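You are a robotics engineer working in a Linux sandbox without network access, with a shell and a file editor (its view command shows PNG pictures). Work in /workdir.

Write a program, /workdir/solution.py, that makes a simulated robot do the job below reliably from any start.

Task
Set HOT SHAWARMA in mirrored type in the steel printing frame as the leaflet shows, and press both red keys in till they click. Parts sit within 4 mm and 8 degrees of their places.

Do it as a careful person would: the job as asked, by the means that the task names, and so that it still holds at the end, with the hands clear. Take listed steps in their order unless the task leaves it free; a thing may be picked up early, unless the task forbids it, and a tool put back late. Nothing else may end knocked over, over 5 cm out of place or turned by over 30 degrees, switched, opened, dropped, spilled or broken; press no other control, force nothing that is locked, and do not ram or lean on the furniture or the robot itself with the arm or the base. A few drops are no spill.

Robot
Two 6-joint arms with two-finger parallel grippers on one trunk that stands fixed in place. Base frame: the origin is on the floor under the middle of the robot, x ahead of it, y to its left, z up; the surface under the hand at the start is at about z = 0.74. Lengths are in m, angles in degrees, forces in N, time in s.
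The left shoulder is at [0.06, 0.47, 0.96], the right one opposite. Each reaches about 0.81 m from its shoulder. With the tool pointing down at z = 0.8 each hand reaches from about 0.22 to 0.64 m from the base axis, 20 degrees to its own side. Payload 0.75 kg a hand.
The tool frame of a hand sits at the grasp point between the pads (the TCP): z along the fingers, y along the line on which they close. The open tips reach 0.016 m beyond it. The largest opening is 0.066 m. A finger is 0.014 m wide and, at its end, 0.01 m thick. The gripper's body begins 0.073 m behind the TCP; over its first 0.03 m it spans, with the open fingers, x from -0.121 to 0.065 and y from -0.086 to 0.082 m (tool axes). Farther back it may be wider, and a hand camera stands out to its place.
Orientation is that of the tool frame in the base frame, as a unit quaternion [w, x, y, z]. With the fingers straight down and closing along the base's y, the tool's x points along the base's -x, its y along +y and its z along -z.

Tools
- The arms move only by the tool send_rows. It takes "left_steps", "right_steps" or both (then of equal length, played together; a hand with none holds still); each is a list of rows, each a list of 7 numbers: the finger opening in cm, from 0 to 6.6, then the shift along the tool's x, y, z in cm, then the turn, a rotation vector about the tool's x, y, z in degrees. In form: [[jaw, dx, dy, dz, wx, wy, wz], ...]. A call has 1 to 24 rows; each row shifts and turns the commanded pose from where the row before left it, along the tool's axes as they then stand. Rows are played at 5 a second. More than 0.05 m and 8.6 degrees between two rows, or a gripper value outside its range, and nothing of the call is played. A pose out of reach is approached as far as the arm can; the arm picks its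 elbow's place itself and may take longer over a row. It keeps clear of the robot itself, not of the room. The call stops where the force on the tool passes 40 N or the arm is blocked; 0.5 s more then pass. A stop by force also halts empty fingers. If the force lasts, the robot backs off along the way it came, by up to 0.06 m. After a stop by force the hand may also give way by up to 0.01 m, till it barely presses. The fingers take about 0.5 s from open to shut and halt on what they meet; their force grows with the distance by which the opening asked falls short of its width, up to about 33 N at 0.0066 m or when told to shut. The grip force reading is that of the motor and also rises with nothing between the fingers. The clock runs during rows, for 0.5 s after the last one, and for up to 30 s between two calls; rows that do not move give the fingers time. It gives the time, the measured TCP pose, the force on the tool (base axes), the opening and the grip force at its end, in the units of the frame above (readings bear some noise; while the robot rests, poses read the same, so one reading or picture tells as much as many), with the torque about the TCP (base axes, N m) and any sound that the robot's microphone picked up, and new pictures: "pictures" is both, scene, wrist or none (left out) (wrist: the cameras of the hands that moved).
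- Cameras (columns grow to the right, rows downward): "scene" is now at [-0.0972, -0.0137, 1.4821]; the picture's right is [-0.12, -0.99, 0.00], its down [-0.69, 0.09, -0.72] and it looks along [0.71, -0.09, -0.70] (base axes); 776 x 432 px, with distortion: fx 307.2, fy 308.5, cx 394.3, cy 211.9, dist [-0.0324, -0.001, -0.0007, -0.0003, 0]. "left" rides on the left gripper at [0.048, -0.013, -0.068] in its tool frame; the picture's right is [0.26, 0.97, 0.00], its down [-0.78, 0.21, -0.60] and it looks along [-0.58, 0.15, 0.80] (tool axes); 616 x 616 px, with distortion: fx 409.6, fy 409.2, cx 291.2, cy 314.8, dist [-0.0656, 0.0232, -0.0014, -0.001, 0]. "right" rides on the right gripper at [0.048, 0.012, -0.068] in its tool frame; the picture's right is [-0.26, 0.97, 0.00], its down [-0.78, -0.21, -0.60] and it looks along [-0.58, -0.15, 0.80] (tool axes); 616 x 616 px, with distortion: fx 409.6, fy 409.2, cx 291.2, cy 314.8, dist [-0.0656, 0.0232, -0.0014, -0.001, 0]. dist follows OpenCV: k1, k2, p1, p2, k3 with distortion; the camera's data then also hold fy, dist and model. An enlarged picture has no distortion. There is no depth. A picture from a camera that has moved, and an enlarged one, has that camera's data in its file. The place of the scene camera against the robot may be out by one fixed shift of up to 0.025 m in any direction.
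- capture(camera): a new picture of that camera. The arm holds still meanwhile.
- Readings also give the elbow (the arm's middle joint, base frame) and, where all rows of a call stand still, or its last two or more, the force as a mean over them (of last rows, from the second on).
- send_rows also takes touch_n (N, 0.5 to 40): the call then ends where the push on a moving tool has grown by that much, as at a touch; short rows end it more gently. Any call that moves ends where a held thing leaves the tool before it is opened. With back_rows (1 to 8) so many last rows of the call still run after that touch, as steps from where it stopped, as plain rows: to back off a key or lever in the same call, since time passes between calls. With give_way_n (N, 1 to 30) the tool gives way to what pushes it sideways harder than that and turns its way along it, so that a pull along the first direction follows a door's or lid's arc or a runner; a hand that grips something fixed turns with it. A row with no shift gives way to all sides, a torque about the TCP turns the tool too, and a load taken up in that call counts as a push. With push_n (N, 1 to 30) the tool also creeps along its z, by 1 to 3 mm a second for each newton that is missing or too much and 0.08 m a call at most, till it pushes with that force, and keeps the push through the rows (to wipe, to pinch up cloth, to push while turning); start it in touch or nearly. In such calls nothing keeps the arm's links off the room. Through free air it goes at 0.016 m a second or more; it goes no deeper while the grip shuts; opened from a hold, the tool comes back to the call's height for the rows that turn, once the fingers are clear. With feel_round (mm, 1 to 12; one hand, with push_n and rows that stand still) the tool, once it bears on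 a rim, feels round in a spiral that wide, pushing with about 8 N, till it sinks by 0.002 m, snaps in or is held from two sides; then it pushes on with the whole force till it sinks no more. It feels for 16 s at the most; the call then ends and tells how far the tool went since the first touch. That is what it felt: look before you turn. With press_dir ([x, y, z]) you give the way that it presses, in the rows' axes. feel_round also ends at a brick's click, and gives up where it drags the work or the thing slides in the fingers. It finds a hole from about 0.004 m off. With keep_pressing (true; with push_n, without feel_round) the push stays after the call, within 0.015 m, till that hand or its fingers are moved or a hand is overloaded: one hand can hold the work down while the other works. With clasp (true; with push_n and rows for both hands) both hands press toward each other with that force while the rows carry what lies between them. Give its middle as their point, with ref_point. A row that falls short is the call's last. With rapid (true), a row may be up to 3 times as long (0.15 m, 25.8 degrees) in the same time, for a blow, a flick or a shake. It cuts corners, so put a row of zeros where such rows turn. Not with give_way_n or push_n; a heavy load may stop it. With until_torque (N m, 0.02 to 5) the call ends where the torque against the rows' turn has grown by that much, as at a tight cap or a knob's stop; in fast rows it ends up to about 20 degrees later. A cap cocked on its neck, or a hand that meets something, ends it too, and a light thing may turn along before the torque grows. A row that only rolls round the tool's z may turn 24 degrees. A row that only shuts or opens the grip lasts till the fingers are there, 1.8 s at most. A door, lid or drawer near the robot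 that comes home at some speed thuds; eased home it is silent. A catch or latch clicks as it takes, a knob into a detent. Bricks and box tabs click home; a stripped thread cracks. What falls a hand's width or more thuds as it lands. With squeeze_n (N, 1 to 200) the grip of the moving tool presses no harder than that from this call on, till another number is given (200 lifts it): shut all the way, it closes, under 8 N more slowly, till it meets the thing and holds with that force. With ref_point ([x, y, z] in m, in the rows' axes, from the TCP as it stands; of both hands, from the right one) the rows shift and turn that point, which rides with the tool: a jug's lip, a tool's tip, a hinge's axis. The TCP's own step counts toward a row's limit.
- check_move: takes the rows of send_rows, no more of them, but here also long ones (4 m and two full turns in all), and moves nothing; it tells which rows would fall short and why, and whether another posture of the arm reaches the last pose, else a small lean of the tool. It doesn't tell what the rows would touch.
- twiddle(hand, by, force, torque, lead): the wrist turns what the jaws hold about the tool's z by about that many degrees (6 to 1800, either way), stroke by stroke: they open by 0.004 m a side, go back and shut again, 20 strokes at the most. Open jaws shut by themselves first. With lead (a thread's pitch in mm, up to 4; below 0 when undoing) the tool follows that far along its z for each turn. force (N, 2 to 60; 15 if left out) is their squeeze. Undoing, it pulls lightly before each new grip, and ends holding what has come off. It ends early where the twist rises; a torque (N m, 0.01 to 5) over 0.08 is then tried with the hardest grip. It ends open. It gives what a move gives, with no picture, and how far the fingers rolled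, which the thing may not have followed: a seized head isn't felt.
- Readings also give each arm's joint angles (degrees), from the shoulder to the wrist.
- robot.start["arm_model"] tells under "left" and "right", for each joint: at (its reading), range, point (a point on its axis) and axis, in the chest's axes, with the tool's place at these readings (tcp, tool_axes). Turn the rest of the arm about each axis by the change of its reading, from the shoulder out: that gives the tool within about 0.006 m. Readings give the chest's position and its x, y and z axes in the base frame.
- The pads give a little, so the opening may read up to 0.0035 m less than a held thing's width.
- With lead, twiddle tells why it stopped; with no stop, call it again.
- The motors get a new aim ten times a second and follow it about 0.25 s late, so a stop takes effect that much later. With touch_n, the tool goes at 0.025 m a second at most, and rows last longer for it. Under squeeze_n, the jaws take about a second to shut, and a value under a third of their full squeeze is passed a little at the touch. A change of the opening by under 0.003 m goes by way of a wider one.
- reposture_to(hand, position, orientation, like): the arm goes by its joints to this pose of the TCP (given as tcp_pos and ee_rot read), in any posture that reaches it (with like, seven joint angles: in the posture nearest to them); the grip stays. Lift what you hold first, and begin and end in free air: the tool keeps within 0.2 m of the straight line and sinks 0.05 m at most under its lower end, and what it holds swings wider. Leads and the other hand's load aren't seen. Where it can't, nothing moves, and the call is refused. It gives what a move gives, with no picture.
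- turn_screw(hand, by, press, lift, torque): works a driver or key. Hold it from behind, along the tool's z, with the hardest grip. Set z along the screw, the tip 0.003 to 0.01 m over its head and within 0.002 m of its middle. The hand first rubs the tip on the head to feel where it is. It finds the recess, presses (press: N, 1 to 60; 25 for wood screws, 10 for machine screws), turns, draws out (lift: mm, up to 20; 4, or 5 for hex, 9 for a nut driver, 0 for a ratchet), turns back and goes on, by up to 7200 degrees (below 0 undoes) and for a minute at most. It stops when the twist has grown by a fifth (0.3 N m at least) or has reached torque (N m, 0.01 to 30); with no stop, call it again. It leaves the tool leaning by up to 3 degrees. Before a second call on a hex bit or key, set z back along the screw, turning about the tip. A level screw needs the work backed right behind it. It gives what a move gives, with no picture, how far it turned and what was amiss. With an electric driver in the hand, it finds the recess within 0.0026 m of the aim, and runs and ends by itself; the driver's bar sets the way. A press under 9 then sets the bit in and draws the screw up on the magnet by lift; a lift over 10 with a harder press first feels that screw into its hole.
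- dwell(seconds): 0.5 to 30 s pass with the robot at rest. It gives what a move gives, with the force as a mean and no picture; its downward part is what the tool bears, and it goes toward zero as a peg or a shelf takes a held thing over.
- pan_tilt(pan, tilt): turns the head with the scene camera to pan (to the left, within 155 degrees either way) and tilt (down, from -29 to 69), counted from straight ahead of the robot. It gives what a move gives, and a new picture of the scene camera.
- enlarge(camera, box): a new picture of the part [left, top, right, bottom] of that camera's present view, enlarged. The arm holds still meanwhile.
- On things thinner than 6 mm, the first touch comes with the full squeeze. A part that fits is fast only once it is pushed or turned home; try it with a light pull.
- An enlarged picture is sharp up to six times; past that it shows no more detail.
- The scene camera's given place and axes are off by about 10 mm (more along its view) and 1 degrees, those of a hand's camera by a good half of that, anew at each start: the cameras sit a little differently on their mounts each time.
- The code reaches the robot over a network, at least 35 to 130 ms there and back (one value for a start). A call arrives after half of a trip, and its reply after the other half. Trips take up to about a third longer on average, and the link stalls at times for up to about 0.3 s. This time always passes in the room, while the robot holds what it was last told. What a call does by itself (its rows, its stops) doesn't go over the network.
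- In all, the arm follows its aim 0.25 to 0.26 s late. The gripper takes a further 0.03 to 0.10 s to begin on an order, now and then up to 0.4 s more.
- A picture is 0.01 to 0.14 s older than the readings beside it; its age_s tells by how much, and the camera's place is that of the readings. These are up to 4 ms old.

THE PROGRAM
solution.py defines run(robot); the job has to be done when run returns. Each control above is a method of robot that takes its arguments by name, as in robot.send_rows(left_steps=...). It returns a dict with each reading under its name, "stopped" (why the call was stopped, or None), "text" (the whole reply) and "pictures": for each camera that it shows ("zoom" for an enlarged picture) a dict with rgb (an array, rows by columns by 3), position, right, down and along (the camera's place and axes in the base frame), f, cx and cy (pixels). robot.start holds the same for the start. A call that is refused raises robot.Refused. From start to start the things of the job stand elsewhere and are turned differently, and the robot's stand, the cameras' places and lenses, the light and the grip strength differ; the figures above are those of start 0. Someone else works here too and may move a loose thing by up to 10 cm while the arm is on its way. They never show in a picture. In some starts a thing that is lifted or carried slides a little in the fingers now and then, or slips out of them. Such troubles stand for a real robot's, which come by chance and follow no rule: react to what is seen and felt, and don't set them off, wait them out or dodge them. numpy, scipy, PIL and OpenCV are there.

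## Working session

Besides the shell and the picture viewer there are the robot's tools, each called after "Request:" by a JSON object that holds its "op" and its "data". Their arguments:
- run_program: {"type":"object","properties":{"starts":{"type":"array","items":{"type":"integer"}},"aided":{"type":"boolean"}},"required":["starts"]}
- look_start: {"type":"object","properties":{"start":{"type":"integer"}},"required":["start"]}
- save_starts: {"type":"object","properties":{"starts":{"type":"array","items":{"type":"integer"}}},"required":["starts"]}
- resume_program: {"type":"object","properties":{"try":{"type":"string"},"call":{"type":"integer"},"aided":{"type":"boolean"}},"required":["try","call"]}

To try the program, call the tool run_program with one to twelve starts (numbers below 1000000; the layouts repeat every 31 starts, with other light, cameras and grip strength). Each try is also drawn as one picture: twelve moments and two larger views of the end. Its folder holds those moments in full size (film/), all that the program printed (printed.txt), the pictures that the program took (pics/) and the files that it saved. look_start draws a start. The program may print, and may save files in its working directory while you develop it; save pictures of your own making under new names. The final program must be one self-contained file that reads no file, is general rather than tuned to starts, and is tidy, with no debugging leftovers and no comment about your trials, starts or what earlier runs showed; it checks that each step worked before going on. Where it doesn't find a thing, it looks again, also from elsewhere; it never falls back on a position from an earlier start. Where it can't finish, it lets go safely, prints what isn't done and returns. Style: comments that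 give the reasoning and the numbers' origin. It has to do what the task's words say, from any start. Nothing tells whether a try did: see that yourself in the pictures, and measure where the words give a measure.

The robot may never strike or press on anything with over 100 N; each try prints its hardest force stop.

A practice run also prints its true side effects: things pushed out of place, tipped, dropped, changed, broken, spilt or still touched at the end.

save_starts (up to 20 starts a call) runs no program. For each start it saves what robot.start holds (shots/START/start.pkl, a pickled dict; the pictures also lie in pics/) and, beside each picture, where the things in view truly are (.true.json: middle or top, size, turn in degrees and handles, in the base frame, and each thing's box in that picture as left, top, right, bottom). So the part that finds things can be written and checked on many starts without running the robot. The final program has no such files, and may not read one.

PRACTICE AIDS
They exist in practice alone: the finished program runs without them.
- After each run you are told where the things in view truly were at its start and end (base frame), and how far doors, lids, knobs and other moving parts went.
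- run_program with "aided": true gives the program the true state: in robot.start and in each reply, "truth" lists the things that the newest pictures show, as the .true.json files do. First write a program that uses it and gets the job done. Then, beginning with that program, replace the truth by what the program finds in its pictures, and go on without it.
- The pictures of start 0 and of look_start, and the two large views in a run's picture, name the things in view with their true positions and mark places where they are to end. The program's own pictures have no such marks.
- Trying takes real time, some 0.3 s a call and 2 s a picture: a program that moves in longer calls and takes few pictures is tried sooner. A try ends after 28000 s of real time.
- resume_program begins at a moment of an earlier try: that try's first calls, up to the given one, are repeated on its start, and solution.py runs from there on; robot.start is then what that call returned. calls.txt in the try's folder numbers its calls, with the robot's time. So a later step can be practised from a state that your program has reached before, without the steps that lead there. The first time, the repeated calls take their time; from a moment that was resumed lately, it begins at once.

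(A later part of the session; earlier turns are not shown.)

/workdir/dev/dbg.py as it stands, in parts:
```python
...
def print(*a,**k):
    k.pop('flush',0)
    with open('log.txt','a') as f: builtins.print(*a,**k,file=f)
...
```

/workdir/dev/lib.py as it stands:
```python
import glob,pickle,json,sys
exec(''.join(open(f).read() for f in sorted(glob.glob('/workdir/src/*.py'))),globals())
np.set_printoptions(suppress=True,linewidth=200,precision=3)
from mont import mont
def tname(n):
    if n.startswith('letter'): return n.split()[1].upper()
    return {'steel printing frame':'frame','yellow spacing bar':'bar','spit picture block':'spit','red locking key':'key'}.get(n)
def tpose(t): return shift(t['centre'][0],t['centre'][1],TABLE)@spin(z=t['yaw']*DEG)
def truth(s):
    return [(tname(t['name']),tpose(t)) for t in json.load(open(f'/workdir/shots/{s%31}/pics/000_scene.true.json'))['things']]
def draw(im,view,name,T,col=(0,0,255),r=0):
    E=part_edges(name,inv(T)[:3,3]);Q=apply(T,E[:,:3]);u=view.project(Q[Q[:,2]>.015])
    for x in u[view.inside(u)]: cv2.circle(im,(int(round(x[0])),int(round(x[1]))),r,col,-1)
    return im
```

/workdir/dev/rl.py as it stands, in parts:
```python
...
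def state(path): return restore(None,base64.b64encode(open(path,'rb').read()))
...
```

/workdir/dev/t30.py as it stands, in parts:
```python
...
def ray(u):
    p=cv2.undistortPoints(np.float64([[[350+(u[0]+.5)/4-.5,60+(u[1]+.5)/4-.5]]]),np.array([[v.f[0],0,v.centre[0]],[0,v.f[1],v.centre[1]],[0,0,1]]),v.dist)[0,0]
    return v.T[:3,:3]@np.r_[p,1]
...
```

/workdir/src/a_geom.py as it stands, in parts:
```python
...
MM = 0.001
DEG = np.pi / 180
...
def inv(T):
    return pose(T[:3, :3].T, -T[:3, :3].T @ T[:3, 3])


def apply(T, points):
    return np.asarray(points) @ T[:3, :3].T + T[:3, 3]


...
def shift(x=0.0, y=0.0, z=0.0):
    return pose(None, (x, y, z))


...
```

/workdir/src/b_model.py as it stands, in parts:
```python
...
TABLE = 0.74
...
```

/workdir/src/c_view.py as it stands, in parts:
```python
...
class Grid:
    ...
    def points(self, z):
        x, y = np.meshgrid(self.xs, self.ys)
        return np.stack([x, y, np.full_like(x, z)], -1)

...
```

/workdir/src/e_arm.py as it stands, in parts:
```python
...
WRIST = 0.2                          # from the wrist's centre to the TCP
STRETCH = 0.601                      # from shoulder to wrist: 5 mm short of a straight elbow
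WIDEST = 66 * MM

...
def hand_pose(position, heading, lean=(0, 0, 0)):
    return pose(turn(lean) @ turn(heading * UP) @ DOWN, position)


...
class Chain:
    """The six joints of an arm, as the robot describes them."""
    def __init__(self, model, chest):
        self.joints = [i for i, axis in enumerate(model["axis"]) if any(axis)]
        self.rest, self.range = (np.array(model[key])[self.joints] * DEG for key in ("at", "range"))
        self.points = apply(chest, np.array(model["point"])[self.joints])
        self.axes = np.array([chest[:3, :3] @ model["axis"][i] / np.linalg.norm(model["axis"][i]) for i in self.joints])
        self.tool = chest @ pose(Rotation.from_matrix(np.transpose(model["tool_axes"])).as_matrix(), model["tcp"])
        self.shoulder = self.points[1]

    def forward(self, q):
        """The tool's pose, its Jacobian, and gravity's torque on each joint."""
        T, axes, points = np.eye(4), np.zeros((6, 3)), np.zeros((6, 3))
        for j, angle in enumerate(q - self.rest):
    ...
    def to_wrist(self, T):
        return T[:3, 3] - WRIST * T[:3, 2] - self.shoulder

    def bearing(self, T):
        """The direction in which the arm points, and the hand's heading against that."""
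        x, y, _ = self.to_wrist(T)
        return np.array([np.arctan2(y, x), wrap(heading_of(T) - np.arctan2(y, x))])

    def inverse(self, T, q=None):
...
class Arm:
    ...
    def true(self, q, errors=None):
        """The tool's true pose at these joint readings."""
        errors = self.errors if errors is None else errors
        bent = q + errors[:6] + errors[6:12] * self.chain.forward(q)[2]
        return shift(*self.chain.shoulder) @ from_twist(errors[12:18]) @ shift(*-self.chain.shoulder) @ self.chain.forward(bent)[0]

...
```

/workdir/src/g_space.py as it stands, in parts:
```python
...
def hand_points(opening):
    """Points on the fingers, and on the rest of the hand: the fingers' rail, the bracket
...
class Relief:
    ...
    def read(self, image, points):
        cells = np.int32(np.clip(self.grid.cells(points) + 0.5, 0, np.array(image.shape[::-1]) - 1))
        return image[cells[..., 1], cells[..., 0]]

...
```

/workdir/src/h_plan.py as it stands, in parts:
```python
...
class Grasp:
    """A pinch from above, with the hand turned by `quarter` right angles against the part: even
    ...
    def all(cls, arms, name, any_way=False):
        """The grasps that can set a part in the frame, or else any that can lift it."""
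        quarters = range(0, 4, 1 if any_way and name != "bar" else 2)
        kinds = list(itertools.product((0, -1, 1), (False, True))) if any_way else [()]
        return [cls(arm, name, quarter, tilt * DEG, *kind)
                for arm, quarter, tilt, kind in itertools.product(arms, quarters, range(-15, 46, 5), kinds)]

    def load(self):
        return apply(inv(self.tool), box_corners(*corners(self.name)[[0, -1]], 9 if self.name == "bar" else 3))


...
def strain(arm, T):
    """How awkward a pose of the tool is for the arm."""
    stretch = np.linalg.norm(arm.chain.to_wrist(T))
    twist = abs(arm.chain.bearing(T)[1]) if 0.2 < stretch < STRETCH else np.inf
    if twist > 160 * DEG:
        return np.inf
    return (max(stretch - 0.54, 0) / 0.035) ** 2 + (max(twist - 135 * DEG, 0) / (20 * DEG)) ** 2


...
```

View /tmp/a.png

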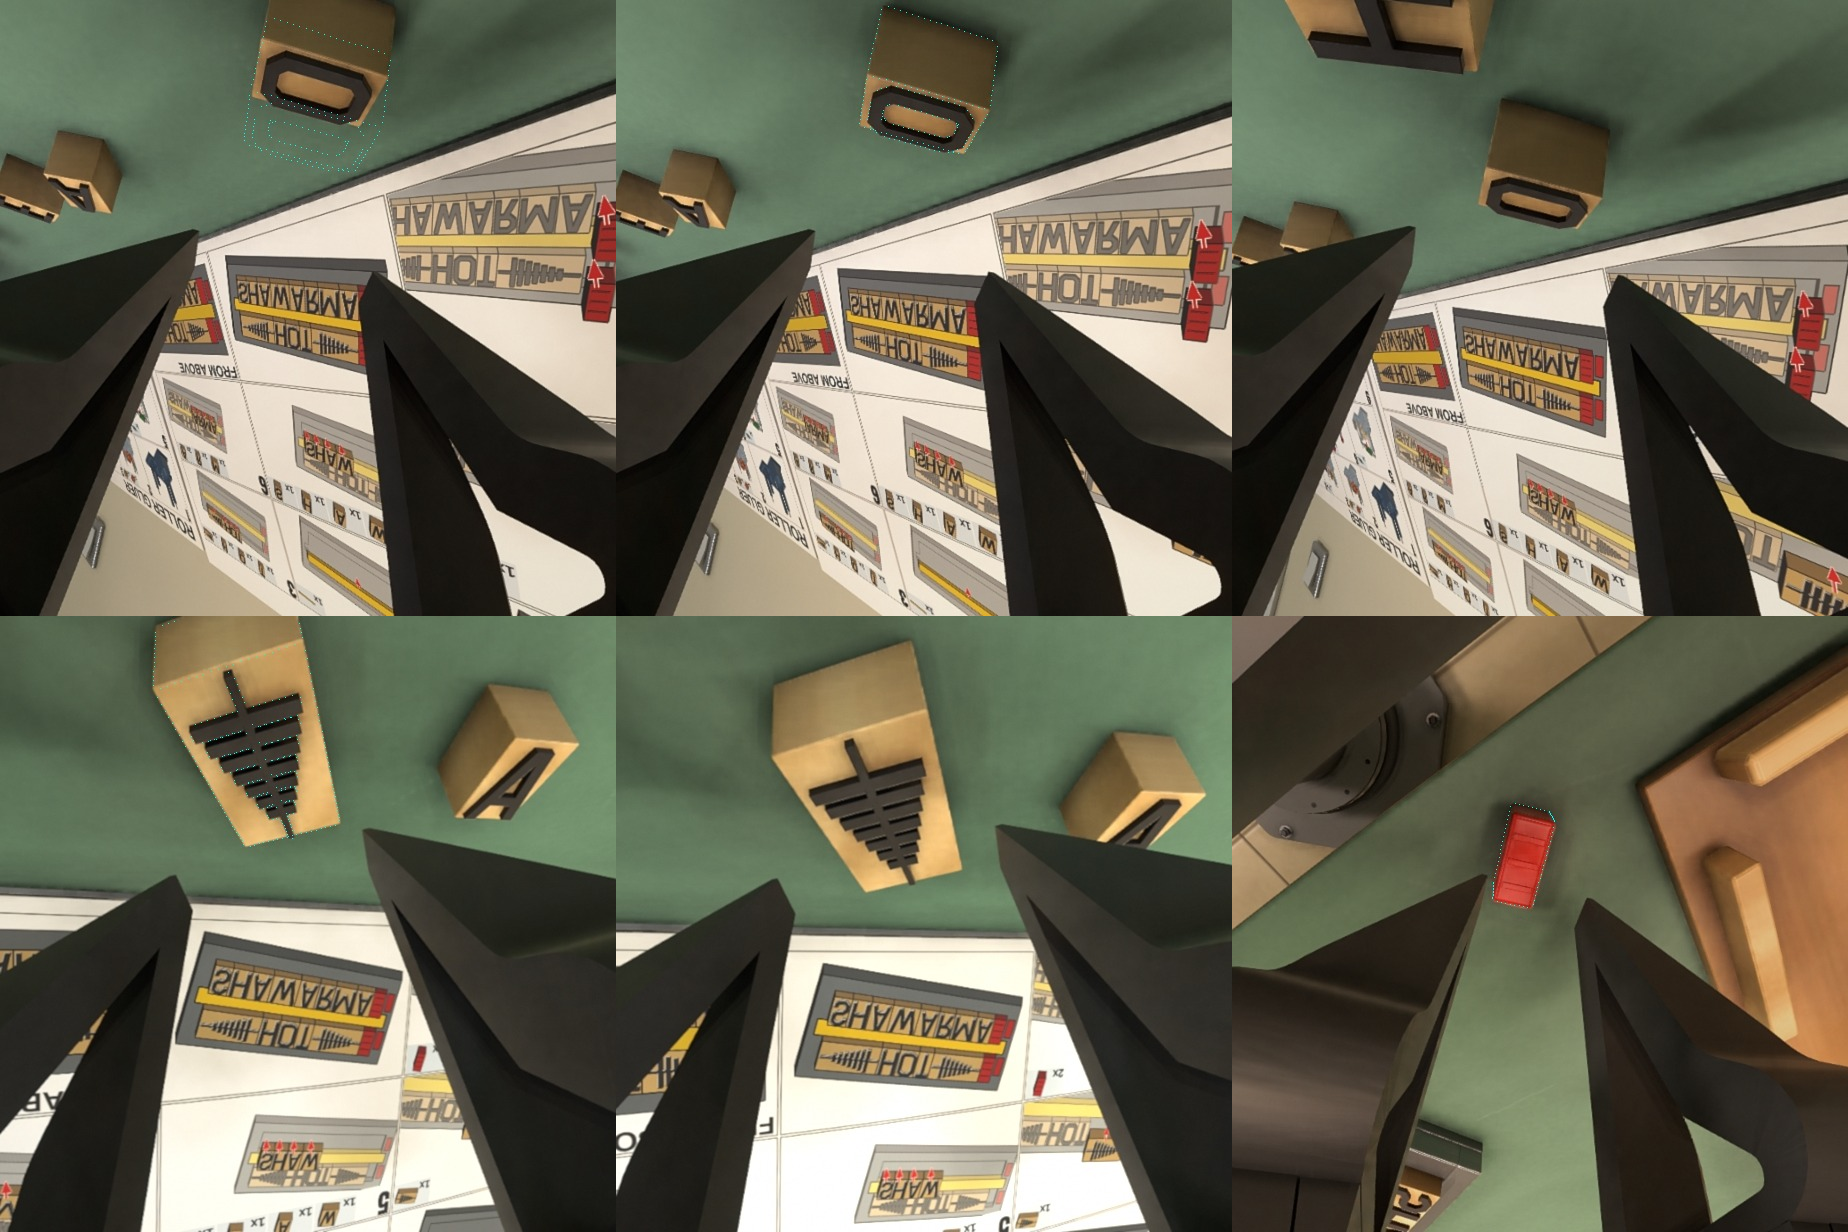

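```bash
cd /workdir/dev; grep -E '^pick' ../runs/017_start1/log.txt; cat >> rl.py <<'E'
def fits(run):
    out=[];f=open(f'/workdir/runs/{run}/fits.pkl','rb')
    while 1:
        try: out.append(pickle.load(f))
        except EOFError: return out
E
cat > t31.py <<'E'
from rl import *
for run,ns,side in (('017_start1',(10,12,14,16,18),1),('017_start5',(44,46),0),('017_start0',(22,),0)):
  job=state(f'/workdir/runs/{run}/cal.st');a=job.arms[side]
  print(a.errors[:12]/DEG,a.errors[12:]*1000)
  for tag,name,T,T0,share,VT,given,hid,n in fits(run):
    if n in ns and tag=='pick':
        q=a.chain.inverse(given@inv(a.seat));tool=a.true(q)
        print(n,name,T[:3,3]/MM,T0[:3,3]/MM,'q',q/DEG,'stretch',np.linalg.norm(a.chain.to_wrist(tool)),np.linalg.norm(a.chain.to_wrist(a.chain.forward(q)[0])),np.linalg.norm(a.chain.to_wrist(shift(z=-.04)@a.chain.forward(q)[0])))
print(a.chain.range/DEG)
E
python3 t31.py
```

```text
pick #1 bar 1.00/86 [ 1.1  0.6 -1.1 -0.1  0.   0.1]
pick #4 spit 0.71/341 [ 0.1 -1.   0.3  0.  -0.1 -0.2]
pick #7 H 0.92/196 [ 0.5 -0.5  0.3 -0.   0.  -0.1]
pick #10 O 0.13/191 [5.  2.9 1.2 0.  0.1 0.9]
pick #12 O 0.11/191 [4.3 3.4 0.7 0.  0.1 1. ]
pick #14 O 0.22/191 [ 3.2  1.9 -0.4  0.2 -0.   2.3]
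pick #16 O 0.89/191 [ 1.7  1.2 -2.8  0.1 -0.4  0.2]
pick #18 O 0.90/191 [ 0.1  1.  -0.8  0.1 -0.1  0.2]
[-1.11  0.04 -0.55  2.8  -1.63 -0.15  0.   -0.    0.01  0.1   0.13 -0.  ] [ -0.83   3.83   0.25  -2.25   3.33   1.38   1.76  -4.25  -3.21 -11.33  11.46   0.47]
10 O [596.66  -3.5  741.22] [601.69  -6.31 740.  ] q [ 38.91  70.66  27.56  16.4   47.86 -30.57] stretch 0.5968763477703605 0.5995098691216817 0.6008208622542007
12 O [596.62  -4.37 740.74] [601.7   -6.31 740.  ] q [ 38.52  70.34  28.25  16.65  47.57 -31.  ] stretch 0.5963798914441644 0.5989803892649235 0.6003056383149565
14 O [598.44  -4.55 739.55] [601.68  -6.31 740.  ] q [ 38.81  69.42  30.13  17.    46.38 -31.56] stretch 0.5948534640804525 0.5974246116640167 0.598758136707819
16 O [599.76  -5.45 737.2 ] [601.7   -6.31 740.  ] q [ 38.68  69.24  29.86  16.89  46.56 -31.53] stretch 0.5950898985226314 0.597659936745097 0.5987747342768486
18 O [600.75  -6.7  739.18] [601.69  -6.31 740.  ] q [ 38.66  70.99  27.05  16.47  47.45 -30.92] stretch 0.5972450613322112 0.5998789943921645 0.6012446569709134
[-0.39  0.2  -0.04  2.25 -0.25 -2.83  0.   -0.01 -0.09 -0.11  0.18 -0.  ] [ 2.23 -2.19  3.05 -4.87  1.99 -0.49  3.21 -1.61  4.8  -3.36 -0.35 -2.74]
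44 spit [581.02  -1.67 740.77] [580.65  -1.18 740.  ] q [43.84 68.1  29.36 -7.99 53.45 14.13] stretch 0.5986544786605802 0.5980780078098213 0.5982186220801285
46 spit [581.27  -1.41 741.02] [580.68  -1.17 740.  ] q [44.07 69.05 27.7  -7.95 54.78 14.26] stretch 0.5999203018858166 0.5993969758915336 0.5996201339117745
[-0.37  0.46 -0.53 -0.36  2.07 -1.79  0.   -0.01 -0.04  0.05  0.29 -0.  ] [ 0.38 -2.71  2.   -0.83  2.55 -0.46 -2.21 -0.1  14.14 -3.89 -5.72 -0.16]
22 H [539.16  89.91 740.55] [539.75  91.06 740.  ] q [49.25 68.48 33.7   6.9  31.39 -7.62] stretch 0.5929538366466237 0.5940292117030886 0.5959454590449914
[[-175.  175.]
 [-104.   70.]
 [   2.  178.]
 [-175.  175.]
 [-105.  126.]
 [-175.  175.]]
```

```bash
cd /workdir; python3 - <<'E'
def sub(f,a,b):
    s=open(f).read();assert s.count(a)==1,(f,a,s.count(a));open(f,'w').write(s.replace(a,b))
e='src/e_arm.py'
sub(e,'''        self.shoulder = self.points[1]
''','''        self.shoulder = self.points[1]
        upper = self.points[2] - self.shoulder
        self.lengths = np.linalg.norm([upper, self.to_wrist(self.tool) - upper], axis=1)
        self.lowest = np.arcsin(upper[2] / self.lengths[0]) - (self.range[1, 1] - self.rest[1])    # slope of the upper arm
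''')
sub(e,'''    def bearing(self, T):''','''    def spare(self, T):
        """How much further the shoulder could lower the arm; that, not its length, limits its reach."""
        wrist, (upper, fore) = self.to_wrist(T), self.lengths
        stretch = np.linalg.norm(wrist)
        cosine = (upper ** 2 + stretch ** 2 - fore ** 2) / (2 * upper * stretch)
        return np.arcsin(wrist[2] / stretch) + np.arccos(cosine) - self.lowest if cosine < 0.99 else -np.inf

    def bearing(self, T):''')
sub(e,'''STRETCH = 0.601                      # from shoulder to wrist: 5 mm short of a straight elbow
''','')
h='src/h_plan.py'
sub(h,'''    stretch = np.linalg.norm(arm.chain.to_wrist(T))
    twist = abs(arm.chain.bearing(T)[1]) if 0.2 < stretch < STRETCH else np.inf
    if twist > 160 * DEG:
        return np.inf
    return (max(stretch - 0.54, 0) / 0.035) ** 2 + (max(twist - 135 * DEG, 0) / (20 * DEG)) ** 2
''','''    spare = arm.chain.spare(T) / DEG
    twist = abs(arm.chain.bearing(T)[1]) / DEG if 2 < spare < 75 else np.inf
    return np.inf if twist > 160 else (max(16 - spare, 0) / 6) ** 2 + (max(twist - 135, 0) / 20) ** 2
''')
E
cd dev; cat > t32.py <<'E'
from rl import *
arms=[]
for side in('right','left'):
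    a=Arm.__new__(Arm);a.side=side;st=pickle.load(open('/workdir/shots/0/start.pkl','rb'));a.chain=Chain(st['arm_model'][side],shift(0,0,.96));arms.append(a)
c=arms[0].chain;print(c.lengths,c.lowest/DEG)
for T in (hand_pose((.4,-.1,.77),0),hand_pose((.55,-.1,.77),0,(0,-.5,0)),hand_pose((.25,-.3,.77),0)): print(c.spare(T)/DEG,70-c.inverse(T)[1]/DEG)
for s in range(16):
    out=[]
    for n,T in truth(s):
        if n in('frame','N','E',None): continue
        best=(-99,)
        for g in Grasp.all(arms,n,True):
            P=T@g.tool
            if g.kind[3] or abs(g.arm.chain.bearing(P)[1])>160*DEG or apply(P,hand_points(0.)[1])[:,2].min()<TABLE+.006: continue
            sp=g.arm.chain.spare(P)/DEG
            if sp>best[0]: best=(sp,g.kind[:3],round(g.tilt/DEG))
        if best[0]<8: out.append((n,T[:2,3].round(3).tolist(),round(min(np.linalg.norm(T[:2,3]-a.chain.shoulder[:2]) for a in arms),3),round(best[0],1),*best[1:]))
    print(s,out)
E
python3 t32.py | sed 's/np.float64//g'
```

```text
[0.31 0.3 ] 8.778614930676536
25.936585613276243 25.91118603199474
16.207834903826406 16.16809189877373
57.37822308060068 57.32385691655226
0 []
1 []
2 [('T', [0.553, -0.011], (0.674), (6.7), ('right', 1, -1), 45)]
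3 []
4 []
5 []
6 [('H', [0.607, -0.076], (0.674), (3.8), ('right', 0, -1), 45)]
7 []
8 [('H', [0.578, -0.008], (0.694), (7.9), ('right', 1, -1), 45)]
9 []
10 [('W', [0.668, -0.153], (0.686), (3.5), ('right', 2, -1), 45), ('M', [0.63, -0.057], (0.704), (7.0), ('right', 1, -1), 45)]
11 [('H', [0.605, -0.04], (0.694), (1.5), ('right', 0, -1), 45)]
12 []
13 [('W', [0.579, 0.023], (0.685), (0.5), ('left', 1, -1), 45), ('key', [0.614, -0.048], (0.696), (-0.7), ('right', 0, -1), 45)]
14 [('A', [0.616, 0.024], (0.713), (4.4), ('left', 3, -1), 45)]
15 [('A', [0.539, -0.013], (0.662), (6.6), ('right', 2, -1), 45)]
```

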